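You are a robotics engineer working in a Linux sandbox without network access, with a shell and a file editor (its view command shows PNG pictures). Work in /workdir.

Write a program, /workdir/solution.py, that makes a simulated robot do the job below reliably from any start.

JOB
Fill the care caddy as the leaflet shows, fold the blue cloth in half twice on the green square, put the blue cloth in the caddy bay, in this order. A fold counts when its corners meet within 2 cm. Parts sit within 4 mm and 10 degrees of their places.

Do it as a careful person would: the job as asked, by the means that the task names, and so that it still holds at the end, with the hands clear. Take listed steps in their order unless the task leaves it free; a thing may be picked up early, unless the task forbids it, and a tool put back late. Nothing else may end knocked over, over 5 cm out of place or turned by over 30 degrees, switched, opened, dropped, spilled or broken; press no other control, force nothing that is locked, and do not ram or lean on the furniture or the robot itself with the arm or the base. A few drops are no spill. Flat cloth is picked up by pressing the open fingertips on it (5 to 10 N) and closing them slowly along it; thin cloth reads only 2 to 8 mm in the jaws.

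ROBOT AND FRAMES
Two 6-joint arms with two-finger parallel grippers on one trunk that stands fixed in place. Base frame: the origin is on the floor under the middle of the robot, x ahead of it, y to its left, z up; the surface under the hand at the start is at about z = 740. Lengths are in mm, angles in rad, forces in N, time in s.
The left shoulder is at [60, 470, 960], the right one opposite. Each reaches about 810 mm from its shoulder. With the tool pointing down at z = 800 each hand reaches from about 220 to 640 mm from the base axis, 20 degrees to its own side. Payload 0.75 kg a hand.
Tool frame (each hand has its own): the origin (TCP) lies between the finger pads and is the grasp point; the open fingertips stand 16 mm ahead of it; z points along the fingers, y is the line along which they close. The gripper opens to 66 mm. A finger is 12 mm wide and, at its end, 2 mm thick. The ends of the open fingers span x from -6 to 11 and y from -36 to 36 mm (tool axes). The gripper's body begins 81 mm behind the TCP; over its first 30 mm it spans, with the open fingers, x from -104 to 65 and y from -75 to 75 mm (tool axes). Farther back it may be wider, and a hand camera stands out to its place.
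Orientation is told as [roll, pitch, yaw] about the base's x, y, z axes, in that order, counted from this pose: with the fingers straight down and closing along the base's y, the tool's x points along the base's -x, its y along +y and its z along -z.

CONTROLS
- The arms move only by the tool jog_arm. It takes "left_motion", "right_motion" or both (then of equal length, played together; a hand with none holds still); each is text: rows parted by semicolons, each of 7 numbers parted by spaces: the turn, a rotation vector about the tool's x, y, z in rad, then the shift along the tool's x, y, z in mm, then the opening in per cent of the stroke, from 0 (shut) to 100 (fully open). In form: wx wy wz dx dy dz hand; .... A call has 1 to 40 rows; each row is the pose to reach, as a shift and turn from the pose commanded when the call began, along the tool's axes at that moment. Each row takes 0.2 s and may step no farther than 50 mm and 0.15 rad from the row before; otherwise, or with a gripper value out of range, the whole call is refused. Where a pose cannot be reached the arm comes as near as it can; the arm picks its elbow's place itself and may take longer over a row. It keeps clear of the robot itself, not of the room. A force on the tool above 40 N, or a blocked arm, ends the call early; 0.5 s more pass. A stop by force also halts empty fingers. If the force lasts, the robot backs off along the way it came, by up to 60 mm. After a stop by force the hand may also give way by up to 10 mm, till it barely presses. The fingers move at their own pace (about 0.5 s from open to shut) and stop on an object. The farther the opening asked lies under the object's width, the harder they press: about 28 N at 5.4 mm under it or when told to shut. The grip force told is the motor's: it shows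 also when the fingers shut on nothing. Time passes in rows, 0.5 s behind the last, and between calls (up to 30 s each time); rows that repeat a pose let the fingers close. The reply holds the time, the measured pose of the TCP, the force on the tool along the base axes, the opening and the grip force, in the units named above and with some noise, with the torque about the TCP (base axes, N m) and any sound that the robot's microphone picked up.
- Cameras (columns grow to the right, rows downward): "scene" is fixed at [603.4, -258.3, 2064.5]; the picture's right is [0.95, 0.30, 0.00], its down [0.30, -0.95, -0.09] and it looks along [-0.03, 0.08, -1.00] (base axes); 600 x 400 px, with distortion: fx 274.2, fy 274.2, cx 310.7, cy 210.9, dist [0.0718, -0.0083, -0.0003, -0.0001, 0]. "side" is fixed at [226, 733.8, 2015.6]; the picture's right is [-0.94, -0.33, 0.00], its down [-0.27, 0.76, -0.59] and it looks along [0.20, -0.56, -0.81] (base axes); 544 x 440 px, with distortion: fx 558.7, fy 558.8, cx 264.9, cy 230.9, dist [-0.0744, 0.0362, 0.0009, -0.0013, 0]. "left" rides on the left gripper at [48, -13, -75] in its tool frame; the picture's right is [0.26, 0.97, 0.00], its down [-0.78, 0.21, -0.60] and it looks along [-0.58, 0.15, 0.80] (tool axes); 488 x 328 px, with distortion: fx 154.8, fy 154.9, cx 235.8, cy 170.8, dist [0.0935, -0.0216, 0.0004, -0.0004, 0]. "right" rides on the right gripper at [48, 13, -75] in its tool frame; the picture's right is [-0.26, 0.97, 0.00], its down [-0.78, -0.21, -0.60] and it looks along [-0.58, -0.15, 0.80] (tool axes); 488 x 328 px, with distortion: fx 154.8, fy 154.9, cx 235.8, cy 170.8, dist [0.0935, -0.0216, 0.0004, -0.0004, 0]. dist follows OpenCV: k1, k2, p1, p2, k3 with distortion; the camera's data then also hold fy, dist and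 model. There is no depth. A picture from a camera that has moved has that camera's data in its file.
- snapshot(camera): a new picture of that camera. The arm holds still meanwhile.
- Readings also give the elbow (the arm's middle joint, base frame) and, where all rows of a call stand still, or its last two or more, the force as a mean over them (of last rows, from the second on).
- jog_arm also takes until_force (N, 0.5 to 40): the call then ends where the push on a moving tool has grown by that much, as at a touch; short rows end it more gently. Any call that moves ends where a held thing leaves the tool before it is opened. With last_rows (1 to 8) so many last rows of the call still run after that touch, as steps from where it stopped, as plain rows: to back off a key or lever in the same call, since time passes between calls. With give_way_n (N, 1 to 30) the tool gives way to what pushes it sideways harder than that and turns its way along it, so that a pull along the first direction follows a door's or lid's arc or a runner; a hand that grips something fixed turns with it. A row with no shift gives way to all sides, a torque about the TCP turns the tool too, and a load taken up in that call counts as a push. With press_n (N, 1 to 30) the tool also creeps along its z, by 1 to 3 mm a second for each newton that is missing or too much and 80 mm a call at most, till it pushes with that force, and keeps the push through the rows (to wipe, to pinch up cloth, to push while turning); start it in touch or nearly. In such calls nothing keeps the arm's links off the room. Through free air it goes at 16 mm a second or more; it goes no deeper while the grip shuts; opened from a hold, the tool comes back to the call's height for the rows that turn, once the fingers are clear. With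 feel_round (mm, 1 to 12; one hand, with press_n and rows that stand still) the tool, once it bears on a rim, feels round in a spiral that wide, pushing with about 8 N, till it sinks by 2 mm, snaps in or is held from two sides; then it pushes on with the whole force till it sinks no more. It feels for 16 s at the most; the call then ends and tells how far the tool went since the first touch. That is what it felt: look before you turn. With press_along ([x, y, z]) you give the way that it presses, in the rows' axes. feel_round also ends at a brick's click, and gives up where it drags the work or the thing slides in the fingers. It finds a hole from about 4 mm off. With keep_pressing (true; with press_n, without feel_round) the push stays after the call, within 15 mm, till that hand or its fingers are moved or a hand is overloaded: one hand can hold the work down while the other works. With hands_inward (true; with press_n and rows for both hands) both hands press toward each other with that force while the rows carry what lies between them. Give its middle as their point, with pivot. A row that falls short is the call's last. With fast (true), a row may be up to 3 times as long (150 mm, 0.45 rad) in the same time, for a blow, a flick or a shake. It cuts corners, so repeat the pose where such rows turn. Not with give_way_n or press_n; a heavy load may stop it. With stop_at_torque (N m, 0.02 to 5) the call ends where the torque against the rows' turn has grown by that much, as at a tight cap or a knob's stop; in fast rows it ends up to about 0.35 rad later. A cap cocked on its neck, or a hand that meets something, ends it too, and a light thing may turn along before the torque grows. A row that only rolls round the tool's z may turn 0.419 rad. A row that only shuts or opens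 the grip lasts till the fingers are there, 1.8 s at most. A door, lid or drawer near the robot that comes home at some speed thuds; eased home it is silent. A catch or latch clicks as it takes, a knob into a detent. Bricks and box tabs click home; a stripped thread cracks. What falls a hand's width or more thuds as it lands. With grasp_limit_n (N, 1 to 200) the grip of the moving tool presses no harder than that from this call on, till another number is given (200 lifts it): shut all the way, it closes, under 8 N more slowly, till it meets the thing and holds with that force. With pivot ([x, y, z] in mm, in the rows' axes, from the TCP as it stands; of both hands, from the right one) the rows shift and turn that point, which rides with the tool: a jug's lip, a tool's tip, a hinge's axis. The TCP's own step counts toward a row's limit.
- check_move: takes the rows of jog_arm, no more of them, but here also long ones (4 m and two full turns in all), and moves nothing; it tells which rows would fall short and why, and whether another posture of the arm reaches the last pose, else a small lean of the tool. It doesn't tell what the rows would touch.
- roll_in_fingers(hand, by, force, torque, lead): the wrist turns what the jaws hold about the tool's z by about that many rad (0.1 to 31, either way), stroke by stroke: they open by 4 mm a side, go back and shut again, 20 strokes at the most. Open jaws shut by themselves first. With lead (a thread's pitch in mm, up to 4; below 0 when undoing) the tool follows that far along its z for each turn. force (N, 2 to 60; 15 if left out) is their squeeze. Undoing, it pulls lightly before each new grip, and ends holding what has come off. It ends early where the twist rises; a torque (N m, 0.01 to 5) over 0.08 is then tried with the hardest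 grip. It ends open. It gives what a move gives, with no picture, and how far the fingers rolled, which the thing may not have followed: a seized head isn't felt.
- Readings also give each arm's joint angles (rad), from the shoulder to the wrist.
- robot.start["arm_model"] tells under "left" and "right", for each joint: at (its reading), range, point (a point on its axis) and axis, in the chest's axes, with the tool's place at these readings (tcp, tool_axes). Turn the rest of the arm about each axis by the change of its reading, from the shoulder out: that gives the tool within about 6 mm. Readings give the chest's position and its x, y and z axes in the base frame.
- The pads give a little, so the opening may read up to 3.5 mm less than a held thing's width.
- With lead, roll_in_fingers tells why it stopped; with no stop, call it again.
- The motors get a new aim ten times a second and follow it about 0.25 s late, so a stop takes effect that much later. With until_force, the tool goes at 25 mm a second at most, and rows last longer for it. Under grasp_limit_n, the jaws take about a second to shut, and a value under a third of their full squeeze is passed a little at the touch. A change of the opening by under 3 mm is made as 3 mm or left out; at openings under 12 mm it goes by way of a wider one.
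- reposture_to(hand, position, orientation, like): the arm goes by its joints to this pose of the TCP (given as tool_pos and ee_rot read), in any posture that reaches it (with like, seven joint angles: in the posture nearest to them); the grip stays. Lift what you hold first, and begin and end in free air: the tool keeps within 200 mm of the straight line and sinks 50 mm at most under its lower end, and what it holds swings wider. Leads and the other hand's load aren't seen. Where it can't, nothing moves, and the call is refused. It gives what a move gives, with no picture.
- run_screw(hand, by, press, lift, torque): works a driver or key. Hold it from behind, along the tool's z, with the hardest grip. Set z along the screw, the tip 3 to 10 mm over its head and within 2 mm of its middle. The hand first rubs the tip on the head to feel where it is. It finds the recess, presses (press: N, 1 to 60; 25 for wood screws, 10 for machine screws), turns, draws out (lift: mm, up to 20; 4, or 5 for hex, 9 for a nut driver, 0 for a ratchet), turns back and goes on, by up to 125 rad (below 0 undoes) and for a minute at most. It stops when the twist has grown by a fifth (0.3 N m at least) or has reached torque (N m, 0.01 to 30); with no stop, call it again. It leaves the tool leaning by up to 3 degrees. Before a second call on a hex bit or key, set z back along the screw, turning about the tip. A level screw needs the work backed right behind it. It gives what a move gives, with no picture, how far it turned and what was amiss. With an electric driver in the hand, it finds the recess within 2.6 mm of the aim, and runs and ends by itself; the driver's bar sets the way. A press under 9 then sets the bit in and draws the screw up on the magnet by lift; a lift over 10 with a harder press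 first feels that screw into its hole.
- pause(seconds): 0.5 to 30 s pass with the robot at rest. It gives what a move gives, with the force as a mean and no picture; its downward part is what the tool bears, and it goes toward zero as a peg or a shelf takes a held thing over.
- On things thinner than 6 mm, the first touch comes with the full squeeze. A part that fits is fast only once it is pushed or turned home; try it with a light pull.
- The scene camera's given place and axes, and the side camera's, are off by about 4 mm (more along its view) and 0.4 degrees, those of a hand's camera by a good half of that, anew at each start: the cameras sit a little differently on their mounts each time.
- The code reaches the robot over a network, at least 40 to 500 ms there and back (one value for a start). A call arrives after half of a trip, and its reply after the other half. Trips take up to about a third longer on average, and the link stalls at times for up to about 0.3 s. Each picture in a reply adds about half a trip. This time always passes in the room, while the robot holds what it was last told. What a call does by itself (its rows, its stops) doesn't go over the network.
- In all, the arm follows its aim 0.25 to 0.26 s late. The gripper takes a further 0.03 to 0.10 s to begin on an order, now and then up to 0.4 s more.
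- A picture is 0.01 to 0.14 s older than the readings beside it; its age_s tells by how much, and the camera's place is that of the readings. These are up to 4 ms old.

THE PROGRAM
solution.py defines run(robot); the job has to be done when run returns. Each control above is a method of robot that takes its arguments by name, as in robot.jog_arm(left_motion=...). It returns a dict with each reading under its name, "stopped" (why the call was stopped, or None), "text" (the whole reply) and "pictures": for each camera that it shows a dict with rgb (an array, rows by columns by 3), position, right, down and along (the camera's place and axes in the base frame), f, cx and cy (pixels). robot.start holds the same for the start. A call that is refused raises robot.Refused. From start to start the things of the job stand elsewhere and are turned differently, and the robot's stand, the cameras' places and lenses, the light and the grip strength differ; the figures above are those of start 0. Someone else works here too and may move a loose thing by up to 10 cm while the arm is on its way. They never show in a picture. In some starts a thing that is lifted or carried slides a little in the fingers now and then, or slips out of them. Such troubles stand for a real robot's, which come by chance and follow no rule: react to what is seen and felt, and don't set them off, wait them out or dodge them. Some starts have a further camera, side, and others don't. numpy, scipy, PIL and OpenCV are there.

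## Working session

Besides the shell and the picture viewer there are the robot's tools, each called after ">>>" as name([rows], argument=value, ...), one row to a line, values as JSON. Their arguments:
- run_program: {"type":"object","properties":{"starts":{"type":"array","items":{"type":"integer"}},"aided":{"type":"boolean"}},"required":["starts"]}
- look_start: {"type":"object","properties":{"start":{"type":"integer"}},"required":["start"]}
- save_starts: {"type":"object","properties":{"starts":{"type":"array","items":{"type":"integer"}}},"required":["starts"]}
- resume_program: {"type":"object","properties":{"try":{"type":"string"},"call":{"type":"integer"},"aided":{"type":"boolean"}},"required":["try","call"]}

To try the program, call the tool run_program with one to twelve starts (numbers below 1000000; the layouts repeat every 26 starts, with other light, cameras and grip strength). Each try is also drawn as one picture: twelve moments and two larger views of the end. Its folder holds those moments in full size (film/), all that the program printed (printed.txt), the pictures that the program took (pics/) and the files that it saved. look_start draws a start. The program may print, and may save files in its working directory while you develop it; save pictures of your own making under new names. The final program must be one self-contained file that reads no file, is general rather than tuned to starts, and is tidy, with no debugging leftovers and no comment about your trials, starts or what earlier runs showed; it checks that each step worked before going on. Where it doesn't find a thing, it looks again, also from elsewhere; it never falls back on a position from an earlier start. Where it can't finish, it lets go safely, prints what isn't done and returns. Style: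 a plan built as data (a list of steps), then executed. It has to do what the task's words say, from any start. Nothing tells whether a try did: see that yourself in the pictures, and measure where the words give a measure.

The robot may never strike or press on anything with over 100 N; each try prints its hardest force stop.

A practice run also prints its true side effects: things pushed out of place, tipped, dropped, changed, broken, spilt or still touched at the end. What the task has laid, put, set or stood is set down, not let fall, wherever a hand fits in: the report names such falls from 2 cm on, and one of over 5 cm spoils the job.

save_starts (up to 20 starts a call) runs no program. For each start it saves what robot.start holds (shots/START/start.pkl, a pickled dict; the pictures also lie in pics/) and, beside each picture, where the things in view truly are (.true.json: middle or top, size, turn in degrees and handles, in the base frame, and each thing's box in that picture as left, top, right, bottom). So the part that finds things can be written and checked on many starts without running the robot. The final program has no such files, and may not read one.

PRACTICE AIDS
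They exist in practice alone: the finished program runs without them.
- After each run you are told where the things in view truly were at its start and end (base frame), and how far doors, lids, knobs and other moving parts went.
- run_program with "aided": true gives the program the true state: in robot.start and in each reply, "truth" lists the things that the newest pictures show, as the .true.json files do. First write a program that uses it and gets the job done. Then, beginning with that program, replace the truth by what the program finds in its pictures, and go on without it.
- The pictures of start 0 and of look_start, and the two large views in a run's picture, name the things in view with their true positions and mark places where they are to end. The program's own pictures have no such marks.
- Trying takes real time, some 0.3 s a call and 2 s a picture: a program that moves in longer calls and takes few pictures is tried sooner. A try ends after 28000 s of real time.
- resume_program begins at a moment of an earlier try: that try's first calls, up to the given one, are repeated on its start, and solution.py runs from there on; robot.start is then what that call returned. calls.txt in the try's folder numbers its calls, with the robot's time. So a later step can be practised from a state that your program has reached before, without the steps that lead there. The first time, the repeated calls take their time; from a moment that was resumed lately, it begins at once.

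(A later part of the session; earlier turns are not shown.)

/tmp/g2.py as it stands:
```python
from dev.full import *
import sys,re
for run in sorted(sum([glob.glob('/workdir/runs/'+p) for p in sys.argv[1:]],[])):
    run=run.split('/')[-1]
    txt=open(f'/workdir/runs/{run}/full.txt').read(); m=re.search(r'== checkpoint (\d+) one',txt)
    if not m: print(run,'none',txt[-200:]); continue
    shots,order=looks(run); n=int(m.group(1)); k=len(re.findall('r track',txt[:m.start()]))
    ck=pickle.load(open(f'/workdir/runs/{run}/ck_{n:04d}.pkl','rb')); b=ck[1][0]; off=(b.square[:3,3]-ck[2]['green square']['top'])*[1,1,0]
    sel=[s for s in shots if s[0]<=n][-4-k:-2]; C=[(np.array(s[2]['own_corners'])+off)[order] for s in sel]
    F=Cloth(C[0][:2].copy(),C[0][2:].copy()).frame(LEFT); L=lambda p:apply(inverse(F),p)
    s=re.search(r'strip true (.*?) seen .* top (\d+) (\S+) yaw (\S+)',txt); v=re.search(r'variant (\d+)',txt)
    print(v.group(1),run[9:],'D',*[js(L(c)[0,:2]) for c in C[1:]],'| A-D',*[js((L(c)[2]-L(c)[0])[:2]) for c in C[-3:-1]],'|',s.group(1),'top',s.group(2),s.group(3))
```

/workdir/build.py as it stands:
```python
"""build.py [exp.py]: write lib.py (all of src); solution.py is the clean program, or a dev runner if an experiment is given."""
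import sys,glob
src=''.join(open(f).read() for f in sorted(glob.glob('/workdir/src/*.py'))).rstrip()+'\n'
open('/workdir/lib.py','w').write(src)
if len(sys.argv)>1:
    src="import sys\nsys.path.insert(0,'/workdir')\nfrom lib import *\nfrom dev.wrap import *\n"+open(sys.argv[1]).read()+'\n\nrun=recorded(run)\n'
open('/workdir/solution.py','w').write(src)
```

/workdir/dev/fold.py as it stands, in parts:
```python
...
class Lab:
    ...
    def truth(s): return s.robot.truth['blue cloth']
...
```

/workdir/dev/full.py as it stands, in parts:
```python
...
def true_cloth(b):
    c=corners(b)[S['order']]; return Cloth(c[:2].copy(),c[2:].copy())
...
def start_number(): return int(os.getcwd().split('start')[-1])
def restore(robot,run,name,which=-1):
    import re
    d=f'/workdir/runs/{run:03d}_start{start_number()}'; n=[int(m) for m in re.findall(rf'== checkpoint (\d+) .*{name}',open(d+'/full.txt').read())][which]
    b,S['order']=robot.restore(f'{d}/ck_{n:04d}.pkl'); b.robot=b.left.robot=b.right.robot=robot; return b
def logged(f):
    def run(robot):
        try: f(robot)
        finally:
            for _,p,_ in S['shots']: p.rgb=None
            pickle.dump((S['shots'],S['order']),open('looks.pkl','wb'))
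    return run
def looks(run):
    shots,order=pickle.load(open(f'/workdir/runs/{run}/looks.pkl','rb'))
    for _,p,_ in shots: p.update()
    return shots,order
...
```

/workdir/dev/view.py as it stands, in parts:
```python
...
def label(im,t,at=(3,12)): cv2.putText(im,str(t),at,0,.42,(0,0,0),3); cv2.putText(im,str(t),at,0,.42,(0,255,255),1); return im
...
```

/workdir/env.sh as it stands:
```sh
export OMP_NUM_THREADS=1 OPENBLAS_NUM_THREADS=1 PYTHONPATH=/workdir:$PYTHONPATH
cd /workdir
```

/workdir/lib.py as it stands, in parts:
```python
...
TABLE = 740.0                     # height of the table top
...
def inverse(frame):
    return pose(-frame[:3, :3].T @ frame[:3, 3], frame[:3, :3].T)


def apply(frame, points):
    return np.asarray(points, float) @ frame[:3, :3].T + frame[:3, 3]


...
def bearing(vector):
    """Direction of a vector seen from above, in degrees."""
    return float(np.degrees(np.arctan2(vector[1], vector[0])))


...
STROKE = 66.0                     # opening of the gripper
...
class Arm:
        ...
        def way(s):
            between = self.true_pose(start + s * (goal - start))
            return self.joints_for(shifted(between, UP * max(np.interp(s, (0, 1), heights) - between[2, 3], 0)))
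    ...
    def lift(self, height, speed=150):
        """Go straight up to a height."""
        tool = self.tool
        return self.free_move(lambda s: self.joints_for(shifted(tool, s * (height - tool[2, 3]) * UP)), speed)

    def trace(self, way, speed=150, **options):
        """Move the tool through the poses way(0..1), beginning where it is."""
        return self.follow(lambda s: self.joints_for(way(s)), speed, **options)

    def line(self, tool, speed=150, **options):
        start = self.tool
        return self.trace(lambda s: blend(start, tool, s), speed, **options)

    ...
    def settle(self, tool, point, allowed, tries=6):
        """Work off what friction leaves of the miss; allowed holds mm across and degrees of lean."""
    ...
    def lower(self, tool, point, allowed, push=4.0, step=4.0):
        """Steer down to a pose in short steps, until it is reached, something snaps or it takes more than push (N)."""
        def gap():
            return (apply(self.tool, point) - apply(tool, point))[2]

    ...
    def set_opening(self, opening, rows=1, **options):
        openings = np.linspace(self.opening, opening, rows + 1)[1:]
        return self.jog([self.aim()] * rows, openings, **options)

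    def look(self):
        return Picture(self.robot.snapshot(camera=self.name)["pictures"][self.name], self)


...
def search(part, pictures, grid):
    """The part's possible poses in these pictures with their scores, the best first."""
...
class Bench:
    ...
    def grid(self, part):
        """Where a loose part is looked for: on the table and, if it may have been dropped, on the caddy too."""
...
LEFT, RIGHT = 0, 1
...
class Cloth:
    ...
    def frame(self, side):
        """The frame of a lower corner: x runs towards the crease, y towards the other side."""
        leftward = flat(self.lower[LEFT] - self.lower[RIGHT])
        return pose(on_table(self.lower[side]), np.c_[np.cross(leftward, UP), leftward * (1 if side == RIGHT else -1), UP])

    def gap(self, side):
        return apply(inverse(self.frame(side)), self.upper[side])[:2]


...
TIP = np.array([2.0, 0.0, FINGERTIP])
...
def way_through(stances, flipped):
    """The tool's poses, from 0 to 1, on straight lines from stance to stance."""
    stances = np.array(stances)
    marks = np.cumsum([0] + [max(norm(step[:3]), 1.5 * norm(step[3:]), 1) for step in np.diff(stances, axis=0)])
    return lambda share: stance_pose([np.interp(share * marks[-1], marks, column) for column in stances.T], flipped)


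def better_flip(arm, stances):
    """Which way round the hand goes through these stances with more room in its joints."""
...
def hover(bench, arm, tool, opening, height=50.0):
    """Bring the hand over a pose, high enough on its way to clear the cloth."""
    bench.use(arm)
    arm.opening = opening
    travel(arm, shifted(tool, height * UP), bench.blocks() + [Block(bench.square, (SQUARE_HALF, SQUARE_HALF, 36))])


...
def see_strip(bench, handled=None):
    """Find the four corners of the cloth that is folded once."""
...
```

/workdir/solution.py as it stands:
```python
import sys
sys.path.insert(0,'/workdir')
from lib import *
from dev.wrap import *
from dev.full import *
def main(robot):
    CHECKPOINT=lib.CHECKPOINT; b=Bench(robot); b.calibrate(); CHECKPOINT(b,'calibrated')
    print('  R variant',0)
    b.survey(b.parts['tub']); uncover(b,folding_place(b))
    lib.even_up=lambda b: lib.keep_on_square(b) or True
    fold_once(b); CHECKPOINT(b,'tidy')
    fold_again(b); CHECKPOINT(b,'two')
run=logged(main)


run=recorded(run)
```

View /tmp/a.png

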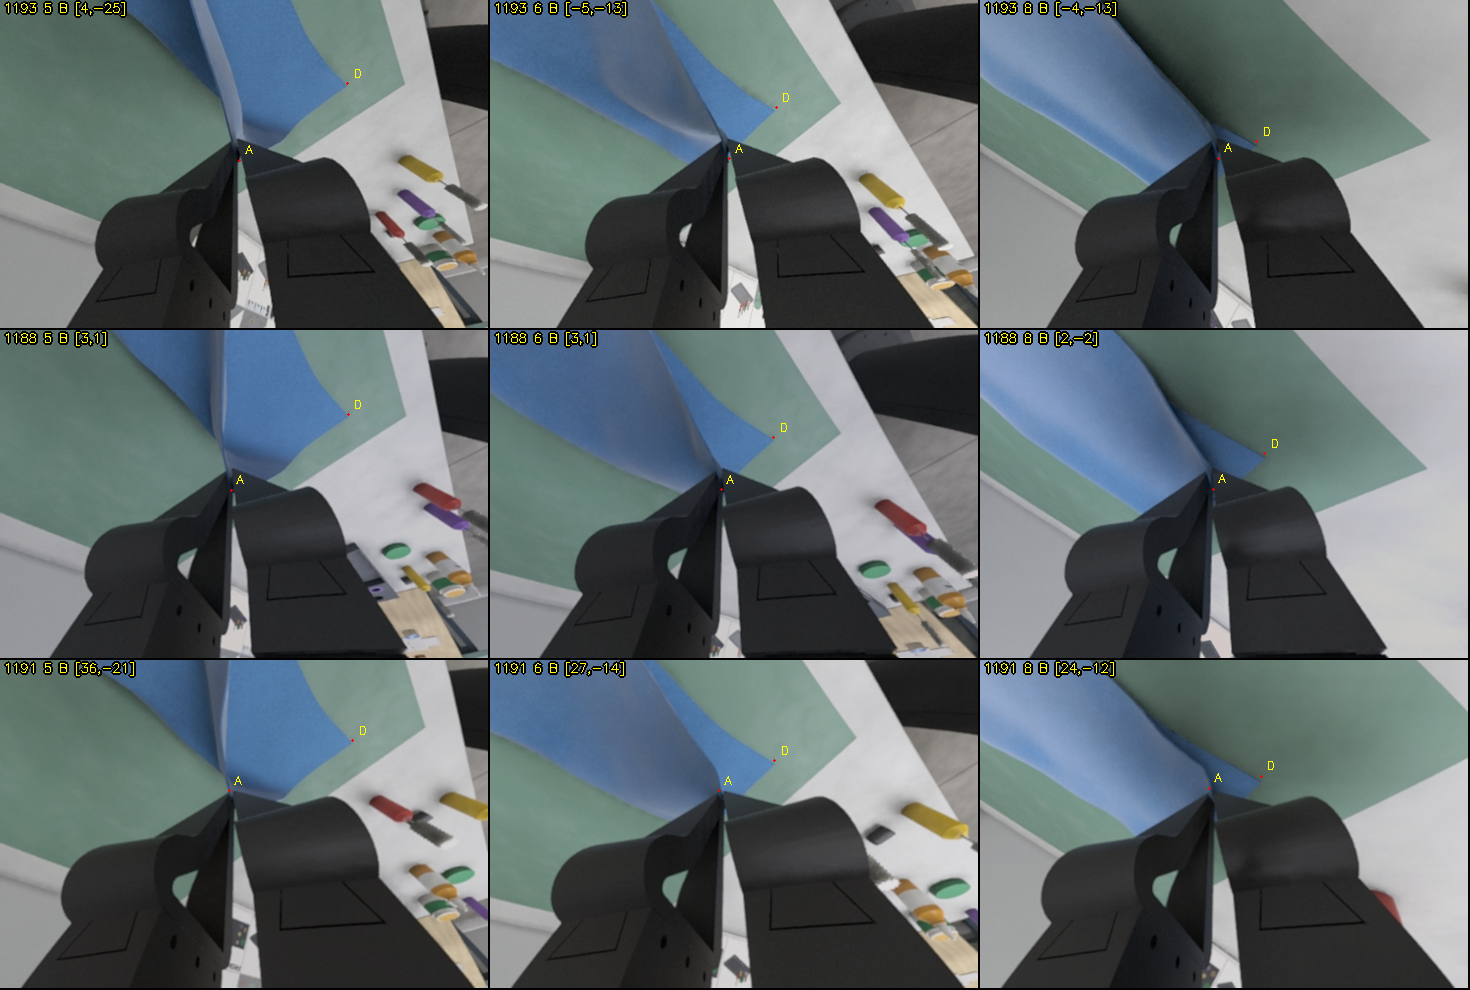

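```bash
cd /workdir && . ./env.sh && for r in 113 114 115 117; do echo "== $r"; grep -A8 "^VARIANTS\|^TAIL" runs/${r}_*/solution.py -h -m1 | head -7 | grep -v "^def\|^    \|^--" | cut -c1-330; python /tmp/g2.py "${r}_*" | sort | sed 's/ D \(\S*\) .* \(\S*\) | A-D .* | / D \1 \2 /' | cut -c1-110; done
```

```text
== 113
VARIANTS=[[(25,58,118,215,0),(8,32,48,222,8)],[(2,58,118,215,0),(-8,32,48,222,8)],[(35,42,80,220,0),(17,29,42,222,8)]]
0 707 D [8,-5] [-4,-8] A [6,6] B [0,6] top 18 [133,133,136,134,131,97,76]
0 709 D [12,-8] [12,-8] A [16,5] B [-31,9] top 35 [72,85,101,112,123,124,119]
0 710 D [9,-8] [5,-10] A [6,9] B [0,3] top 18 [141,141,142,142,140,140,138]
0 726 D [11,-7] [11,-8] A [13,11] B [-8,0] top 33 [119,123,126,124,126,128,130]
1 733 D [10,-6] [10,-12] A [9,13] B [-22,-5] top 38 [69,78,91,104,116,113,90]
1 735 D [13,-8] [-25,-16] A [16,1] B [-1,4] top 18 [141,144,143,141,139,137,135]
1 736 D [10,-6] [-1,-9] A [7,9] B [5,-4] top 18 [142,141,141,140,138,139,135]
1 752 D [11,-7] [-4,-14] A [11,-1] B [-3,6] top 28 [140,131,127,125,126,130,133]
2 759 D [11,-6] [10,-11] A [8,11] B [-12,-10] top 32 [82,90,94,106,121,120,100]
2 761 D [6,-7] [-28,-7] A [25,1] B [1,10] top 17 [135,137,137,142,142,142,138]
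2 762 D [9,-7] [-3,-7] A [10,24] B [3,15] top 28 [135,138,139,142,145,140,135]
2 778 D [2,-13] [-10,-18] A [6,13] B [9,-8] top 30 [133,126,121,126,131,133,128]
== 114
VARIANTS=[[(137,145,50,155,0),(-14,136,60,165,0),(-4,80,90,190,0)],[(137,138,45,155,0),(0,118,50,165,0),(-6,70,60,190,0)],[(150,142,45,155,0),(35,138,45,165,0),(-8,85,50,190,0)]]
0 785 D [5,-4] [5,-5] A [3,10] B [-1,-3] top 20 [134,131,134,134,123,92,72]
0 787 D [10,-7] [10,-9] A [20,12] B [-3,-2] top 39 [108,112,125,132,135,136,139]
0 788 D [8,-6] [8,-8] A [-8,15] B [-2,-2] top 27 [125,128,125,130,133,138,141]
0 804 D [8,-6] [8,-8] A [0,9] B [-2,-2] top 19 [135,133,133,134,134,136,137]
1 811 D [5,-7] [-8,-15] A [4,7] B [73,7] top 24 [139,134,133,130,129,114,85]
1 813 D [7,-11] [4,-11] A [2,13] B [20,-10] top 20 [143,143,145,146,148,144,145]
1 814 D [2,-7] [-3,-8] A [1,16] B [23,-13] top 20 [140,141,143,144,146,141,145]
1 830 D [-3,-7] [-50,-37] A [16,10] B [38,-7] top 27 [140,140,140,140,140,137,139]
2 837 D [0,-14] [-29,-34] A [16,5] B [16,-5] top 19 [140,142,141,144,145,118,92]
2 839 D [8,-9] [7,-10] A [-8,13] B [0,-11] top 18 [129,130,130,132,133,135,139]
2 840 D [9,-6] [8,-7] A [9,14] B [-1,3] top 35 [116,120,124,126,130,136,136]
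2 856 D [8,-8] [8,-9] A [8,13] B [-2,8] top 37 [119,125,127,130,134,139,139]
== 115
VARIANTS=[[(112,88,152,210,0),(25,56,118,215,0),(8,28,48,222,8),(14,16,14,225,25)],
[(116,80,150,210,0),(25,52,118,215,0),(8,28,48,222,8),(14,17,14,225,25)],
[(114,88,154,210,0),(22,50,122,215,0),(6,24,50,222,8),(14,17,14,225,25)]]
0 863 D [8,-5] [7,-6] A [-17,13] B [-29,14] top 27 [123,125,126,128,131,121,98]
0 865 D [14,-12] [15,-18] A [3,14] B [3,-8] top 25 [126,129,132,136,137,142,141]
0 866 D [8,-6] [9,-8] A [-25,31] B [-3,3] top 30 [124,128,126,126,128,134,138]
0 882 D [8,-9] [-7,-15] A [17,6] B [16,-4] top 21 [146,147,147,148,148,146,147]
1 889 D [7,-6] [4,-8] A [18,8] B [-1,4] top 29 [124,128,134,138,138,126,100]
1 891 D [10,-7] [5,-13] A [13,7] B [-3,5] top 34 [120,122,124,122,128,134,136]
1 892 D [8,-6] [7,-9] A [-30,31] B [-3,13] top 37 [124,127,127,128,129,134,137]
1 908 D [4,-12] [-59,-7] A [26,3] B [12,9] top 17 [135,138,141,148,150,148,151]
2 915 D [3,-5] [-33,-19] A [19,-1] B [1,5] top 17 [140,143,143,143,141,108,81]
2 917 D [9,-10] [-19,-24] A [21,0] B [13,12] top 36 [126,125,126,127,131,140,145]
2 918 D [8,-7] [1,-9] A [7,8] B [6,0] top 17 [142,144,144,144,142,143,139]
2 934 D [4,-9] [-61,-4] A [24,0] B [5,10] top 18 [140,141,145,150,152,150,151]
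== 117
TAIL=[(112,88,152,210,0),(30,50,100,217,0),(12,30,45,222,8),(14,20,14,225,25)]
VARIANTS=[([(137,140,50,155,0),(-5,125,55,165,0),(-6,66,125,195,0),(-6,20,30,220,0)]+TAIL,(5,6,7,8)),
([(137,140,50,155,0),(-5,125,55,165,0),(-4,64,124,195,0),(8,34,58,218,5),(14,20,14,225,25)],(3,4,5)),
([(137,145,50,155,0),(-14,136,60,165,0),(-6,85,120,190,0),(-4,20,24,220,0)]+TAIL,(5,6,7,8))]
0 1019 D [3,-8] [1,-9] A [6,7] B [5,2] top 18 [140,140,142,142,140,116,95]
0 1021 D [9,-7] [10,-8] A [-8,8] B [-12,-6] top 20 [130,129,129,128,131,130,133]
0 1022 D [4,-4] [7,-6] A [-12,6] B [-16,-5] top 21 [129,129,128,128,131,127,128]
0 1038 D [4,-9] [-20,-6] A [22,0] B [2,8] top 18 [142,144,146,149,148,149,146]
1 1045 D [7,-6] [7,-6] A [13,22] B [-16,-12] top 38 [98,107,119,126,130,121,97]
1 1047 D [8,-6] [8,-6] A [5,28] B [-11,-18] top 32 [105,116,125,128,130,127,134]
1 1048 D [9,-9] [9,-9] A [3,22] B [-24,-11] top 34 [98,107,110,114,119,126,126]
1 1064 D [1,-10] [-1,-10] A [-6,20] B [10,-13] top 19 [120,122,126,126,130,137,137]
2 1071 D [13,-9] [14,-10] A [-11,10] B [-11,-8] top 19 [127,128,127,128,131,117,96]
2 1073 D [10,-7] [11,-9] A [-12,7] B [-15,-5] top 21 [129,129,128,128,131,129,132]
2 1074 D [2,0] [3,-1] A [3,9] B [-12,4] top 26 [127,127,128,128,127,125,126]
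2 1090 D [5,-6] [-1,-8] A [-1,6] B [-3,-2] top 19 [134,132,132,132,133,135,139]
```

```bash
cd /workdir && . ./env.sh && cat > exp/k1.py <<'E'
from dev.full import *
import re
RUN={1099:118,1073:117,1022:117,1193:119,1185:119,1116:118,1191:119,1189:119}
def state(b,tag):
    b.right.look(); T=true_cloth(b); t=b.robot.truth['blue cloth']
    print('  R',tag,'A',js(T.gap(0)),'B',js(T.gap(1)),'D',js(T.lower[0,:2]),'C',js(T.lower[1,:2]),'top',t['top_z']-TABLE)
def iron(b,y,depth):
    arm=b.right; F=b.cloth.frame(RIGHT); closing=bearing(F[:3,1])
    st=[np.r_[apply(F,[depth+dx,y,z]),closing,0] for dx,z in ((-6,28),(-2,18),(7,10),(10,2))]
    fl=better_flip(arm,st); way=way_through(st,fl)
    hover(b,arm,way(0),STROKE,20); arm.line(way(0),80); arm.settle(way(0),TIP,(1.5,1),3)
    print('  R start',js(apply(inverse(F),apply(arm.tool,TIP))))
    arm.trace(way,30)
    print('  R end',js(apply(inverse(F),apply(arm.tool,TIP))),arm.force)
    state(b,'down')
    arm.set_opening(STROKE,3,press_n=3)
    print('  R pressed',js(apply(inverse(F),apply(arm.tool,TIP))),arm.force)
    state(b,'pressed')
    arm.lift(TABLE+70,80); state(b,'up')
def main(robot):
    s=start_number(); b=restore(robot,RUN[s],' one')
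    depths=eval(re.search(r'strip true .* top \d+ (\S+)',open(f'/workdir/runs/{RUN[s]}_start{s}/full.txt').read()).group(1))
    state(b,'first')
    for y in (140,55,225): iron(b,y,np.median(depths))
    see_strip(b)
run=logged(main)
E
python build.py exp/k1.py; grep -h "checkpoint.* one" runs/118_start1099/full.txt runs/117_start1073/full.txt runs/119_start1193/full.txt runs/119_start1191/full.txt runs/117_start1022/full.txt
```

```text
== checkpoint 91 one
== checkpoint 92 one
== checkpoint 133 one
== checkpoint 135 one
== checkpoint 81 one
```

>>> resume_program(try="118_start1099", call=91, aided=true)

```text
start 1099: the program ran to its end; ended at 236 s after 0 calls; force stops 0; side effects: none; picture: runs/120_start1099/film.png
truly, at the start (base frame, mm): grease tub middle [356.0, 228.0, 764.0], turned 39.0 degrees; oil bottle middle [407.0, 60.0, 785.0], turned 23.0 degrees; red nozzle brush middle [392.0, -102.0, 793.0], turned -92.0 degrees; yellow nozzle brush middle [427.0, -226.0, 793.0], turned -94.0 degrees; purple nozzle brush middle [388.0, -36.0, 793.0], turned -79.0 degrees; grease tub lid middle [385.0, 130.0, 746.0], turned -162.0 degrees; oil bottle cap middle [409.0, -152.0, 749.0], turned 113.0 degrees; blue cloth middle [618.0, -195.0, 741.0], its own corners [[468.0, -53.0, 741.0], [476.0, -334.0, 741.0], [759.0, -332.0, 741.0], [752.0, -51.0, 743.0]], 100% lying open; green square top [627.0, -565.0, 740.0], turned 90.0 degrees; caddy bay top [562.0, 50.0, 744.0], turned 90.0 degrees; care caddy middle [562.0, 105.0, 750.0], turned -90.0 degrees
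truly, at the end (base frame, mm): grease tub middle [356.0, 228.0, 764.0], turned 39.0 degrees; oil bottle middle [407.0, 60.0, 785.0], turned 23.0 degrees; red nozzle brush middle [392.0, -102.0, 793.0], turned -92.0 degrees; yellow nozzle brush middle [427.0, -226.0, 793.0], turned -94.0 degrees; purple nozzle brush middle [388.0, -36.0, 793.0], turned -79.0 degrees; grease tub lid middle [385.0, 130.0, 746.0], turned -162.0 degrees; oil bottle cap middle [409.0, -152.0, 749.0], turned 113.0 degrees; blue cloth middle [409.0, -486.0, 742.0], its own corners [[355.0, -338.0, 741.0], [349.0, -619.0, 741.0], [333.0, -626.0, 741.0], [337.0, -351.0, 741.0]], 58% lying open; green square top [627.0, -565.0, 740.0], turned 90.0 degrees; caddy bay top [562.0, 50.0, 744.0], turned 90.0 degrees; seal tin middle [522.0, 667.0, 750.0], turned -78.0 degrees; fuse carton middle [612.0, 663.0, 750.0], turned -96.0 degrees; folded orange t-shirt middle [548.0, -1029.0, 749.0], turned -91.0 degrees; folded orange t-shirt middle [531.0, -1034.0, 769.0], turned -89.0 degrees; white spares box right front ear middle [530.0, 770.0, 741.0], turned to -0.0 degrees (shut 90.0, open 0.0)
truly, parts that move: white spares box right front ear turns from 90 (shut) to 0 (open) degrees: -0 at the start, -0 to -0 on the way, -0 at the end
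Traceback (most recent call last):
  File "/workdir/dev/wrap.py", line 35, in g
  File "/workdir/dev/full.py", line 44, in run
  File "solution.py", line 25, in main
  File "/workdir/dev/full.py", line 40, in restore
IndexError: list index out of range
```

```bash
cd /workdir && d=$(ls -d runs/* | tail -1); echo $d; grep -v '^      ' $d/full.txt | tail -30
```

```text
runs/120_start1099
Traceback (most recent call last):
  File "/workdir/dev/wrap.py", line 35, in g
    try: f(r)
  File "/workdir/dev/full.py", line 44, in run
    try: f(robot)
  File "solution.py", line 25, in main
    s=start_number(); b=restore(robot,RUN[s],' one')
  File "/workdir/dev/full.py", line 40, in restore
    d=f'/workdir/runs/{run:03d}_start{start_number()}'; n=[int(m) for m in re.findall(rf'== checkpoint (\d+) .*{name}',open(d+'/full.txt').read())][which]
IndexError: list index out of range
 calls 0 wall 0 cpu 1
```

```bash
cd /workdir && . ./env.sh && sed -i "s/RUN\[s\],' one'/RUN[s],'one'/" exp/k1.py && python build.py exp/k1.py
```

```text
(no output)
```

>>> resume_program(try="118_start1099", call=91, aided=true)

```text
start 1099: the program ran to its end; ended at 302 s after 45 calls; force stops 0; side effects: none; picture: runs/121_start1099/film.png
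truly, at the start (base frame, mm): grease tub middle [356.0, 228.0, 764.0], turned 39.0 degrees; oil bottle middle [407.0, 60.0, 785.0], turned 23.0 degrees; red nozzle brush middle [392.0, -102.0, 793.0], turned -92.0 degrees; yellow nozzle brush middle [427.0, -226.0, 793.0], turned -94.0 degrees; purple nozzle brush middle [388.0, -36.0, 793.0], turned -79.0 degrees; grease tub lid middle [385.0, 130.0, 746.0], turned -162.0 degrees; oil bottle cap middle [409.0, -152.0, 749.0], turned 113.0 degrees; blue cloth middle [618.0, -195.0, 741.0], its own corners [[468.0, -53.0, 741.0], [476.0, -334.0, 741.0], [759.0, -332.0, 741.0], [752.0, -51.0, 743.0]], 100% lying open; green square top [627.0, -565.0, 740.0], turned 90.0 degrees; caddy bay top [562.0, 50.0, 744.0], turned 90.0 degrees; care caddy middle [562.0, 105.0, 750.0], turned -90.0 degrees
truly, at the end (base frame, mm): grease tub middle [356.0, 228.0, 764.0], turned 39.0 degrees; oil bottle middle [407.0, 60.0, 785.0], turned 23.0 degrees; red nozzle brush middle [392.0, -102.0, 793.0], turned -92.0 degrees; yellow nozzle brush middle [427.0, -226.0, 793.0], turned -94.0 degrees; purple nozzle brush middle [388.0, -36.0, 793.0], turned -79.0 degrees; grease tub lid middle [385.0, 130.0, 746.0], turned -162.0 degrees; oil bottle cap middle [409.0, -152.0, 749.0], turned 113.0 degrees; blue cloth middle [411.0, -487.0, 742.0], its own corners [[356.0, -338.0, 741.0], [351.0, -619.0, 741.0], [342.0, -632.0, 742.0], [337.0, -354.0, 741.0]], 57% lying open; green square top [627.0, -565.0, 740.0], turned 90.0 degrees; caddy bay top [562.0, 50.0, 744.0], turned 90.0 degrees; seal tin middle [522.0, 667.0, 750.0], turned -78.0 degrees; fuse carton middle [612.0, 663.0, 750.0], turned -96.0 degrees; folded orange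 t-shirt middle [548.0, -1029.0, 749.0], turned -91.0 degrees; folded orange t-shirt middle [531.0, -1034.0, 769.0], turned -89.0 degrees; white spares box right front ear middle [530.0, 770.0, 741.0], turned to -0.0 degrees (shut 90.0, open 0.0)
truly, parts that move: white spares box right front ear turns from 90 (shut) to 0 (open) degrees: -0 at the start, -0 to -0 on the way, -0 at the end
```

```bash
cd /workdir && d=$(ls -d runs/* | tail -1); echo $d; grep -v '^      ' $d/full.txt | tail -30
```

```text
runs/121_start1099
  R first A [-18,13] B [-16,-7] D [351,-339] C [345,-620] top 21.0
  R start [122,140,27]
  R end [136,139,1] [-9.4  0.2  4.6]
  R down A [-18,13] B [-16,-7] D [351,-339] C [345,-620] top 21.0
  R pressed [138,139,1] [-8.5  0.7  7.7]
  R pressed A [-19,13] B [-17,-7] D [352,-339] C [347,-620] top 22.0
  R up A [-19,13] B [-17,-7] D [352,-339] C [347,-620] top 21.0
  R start [122,55,29]
  R end [139,55,4] [-8.7  2.7  3.4]
  R down A [-19,15] B [-9,-11] D [352,-339] C [347,-621] top 16.0
  R pressed [139,56,1] [-9.3  1.9  4.9]
  R pressed A [-19,16] B [-9,-11] D [352,-339] C [347,-621] top 16.0
  R up A [-19,16] B [-9,-13] D [352,-339] C [347,-620] top 16.0
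  R start [121,225,30]
  R end [139,224,5] [-9.3 -1.5  4.5]
  R down A [-19,16] B [-9,-13] D [352,-339] C [347,-620] top 16.0
  R pressed [142,225,1] [-3.8 -0.4  3.5]
  R pressed A [-19,16] B [-9,-13] D [352,-339] C [347,-620] top 16.0
  R up A [-19,16] B [-9,-13] D [352,-339] C [347,-620] top 16.0
  R strip true A [-19,16] B [-9,-13] seen [-17,14] [-2,0] err [[2,1],[0,-1],[0,-1],[-6,-13]] DC 281 top 16 [126,128,127,128,129,130,135] yaw -1
 calls 45 wall 80 cpu 2
```

```bash
cd /workdir && . ./env.sh && cat > /tmp/h2.py <<'E'
from dev.full import *
import sys
shots,order=looks(sys.argv[1]); ims=[]
for i in eval(sys.argv[2]):
    n,p,t=shots[i]; im=bgr(p)[40:220,120:370]; ims.append(label(cv2.resize(im,None,fx=2,fy=2,interpolation=cv2.INTER_CUBIC),n))
grid(ims,3,'/tmp/a.png')
E
python /tmp/h2.py 121_start1099 '(1,2,3,4,5,6)'
```

```text
(no output)
```

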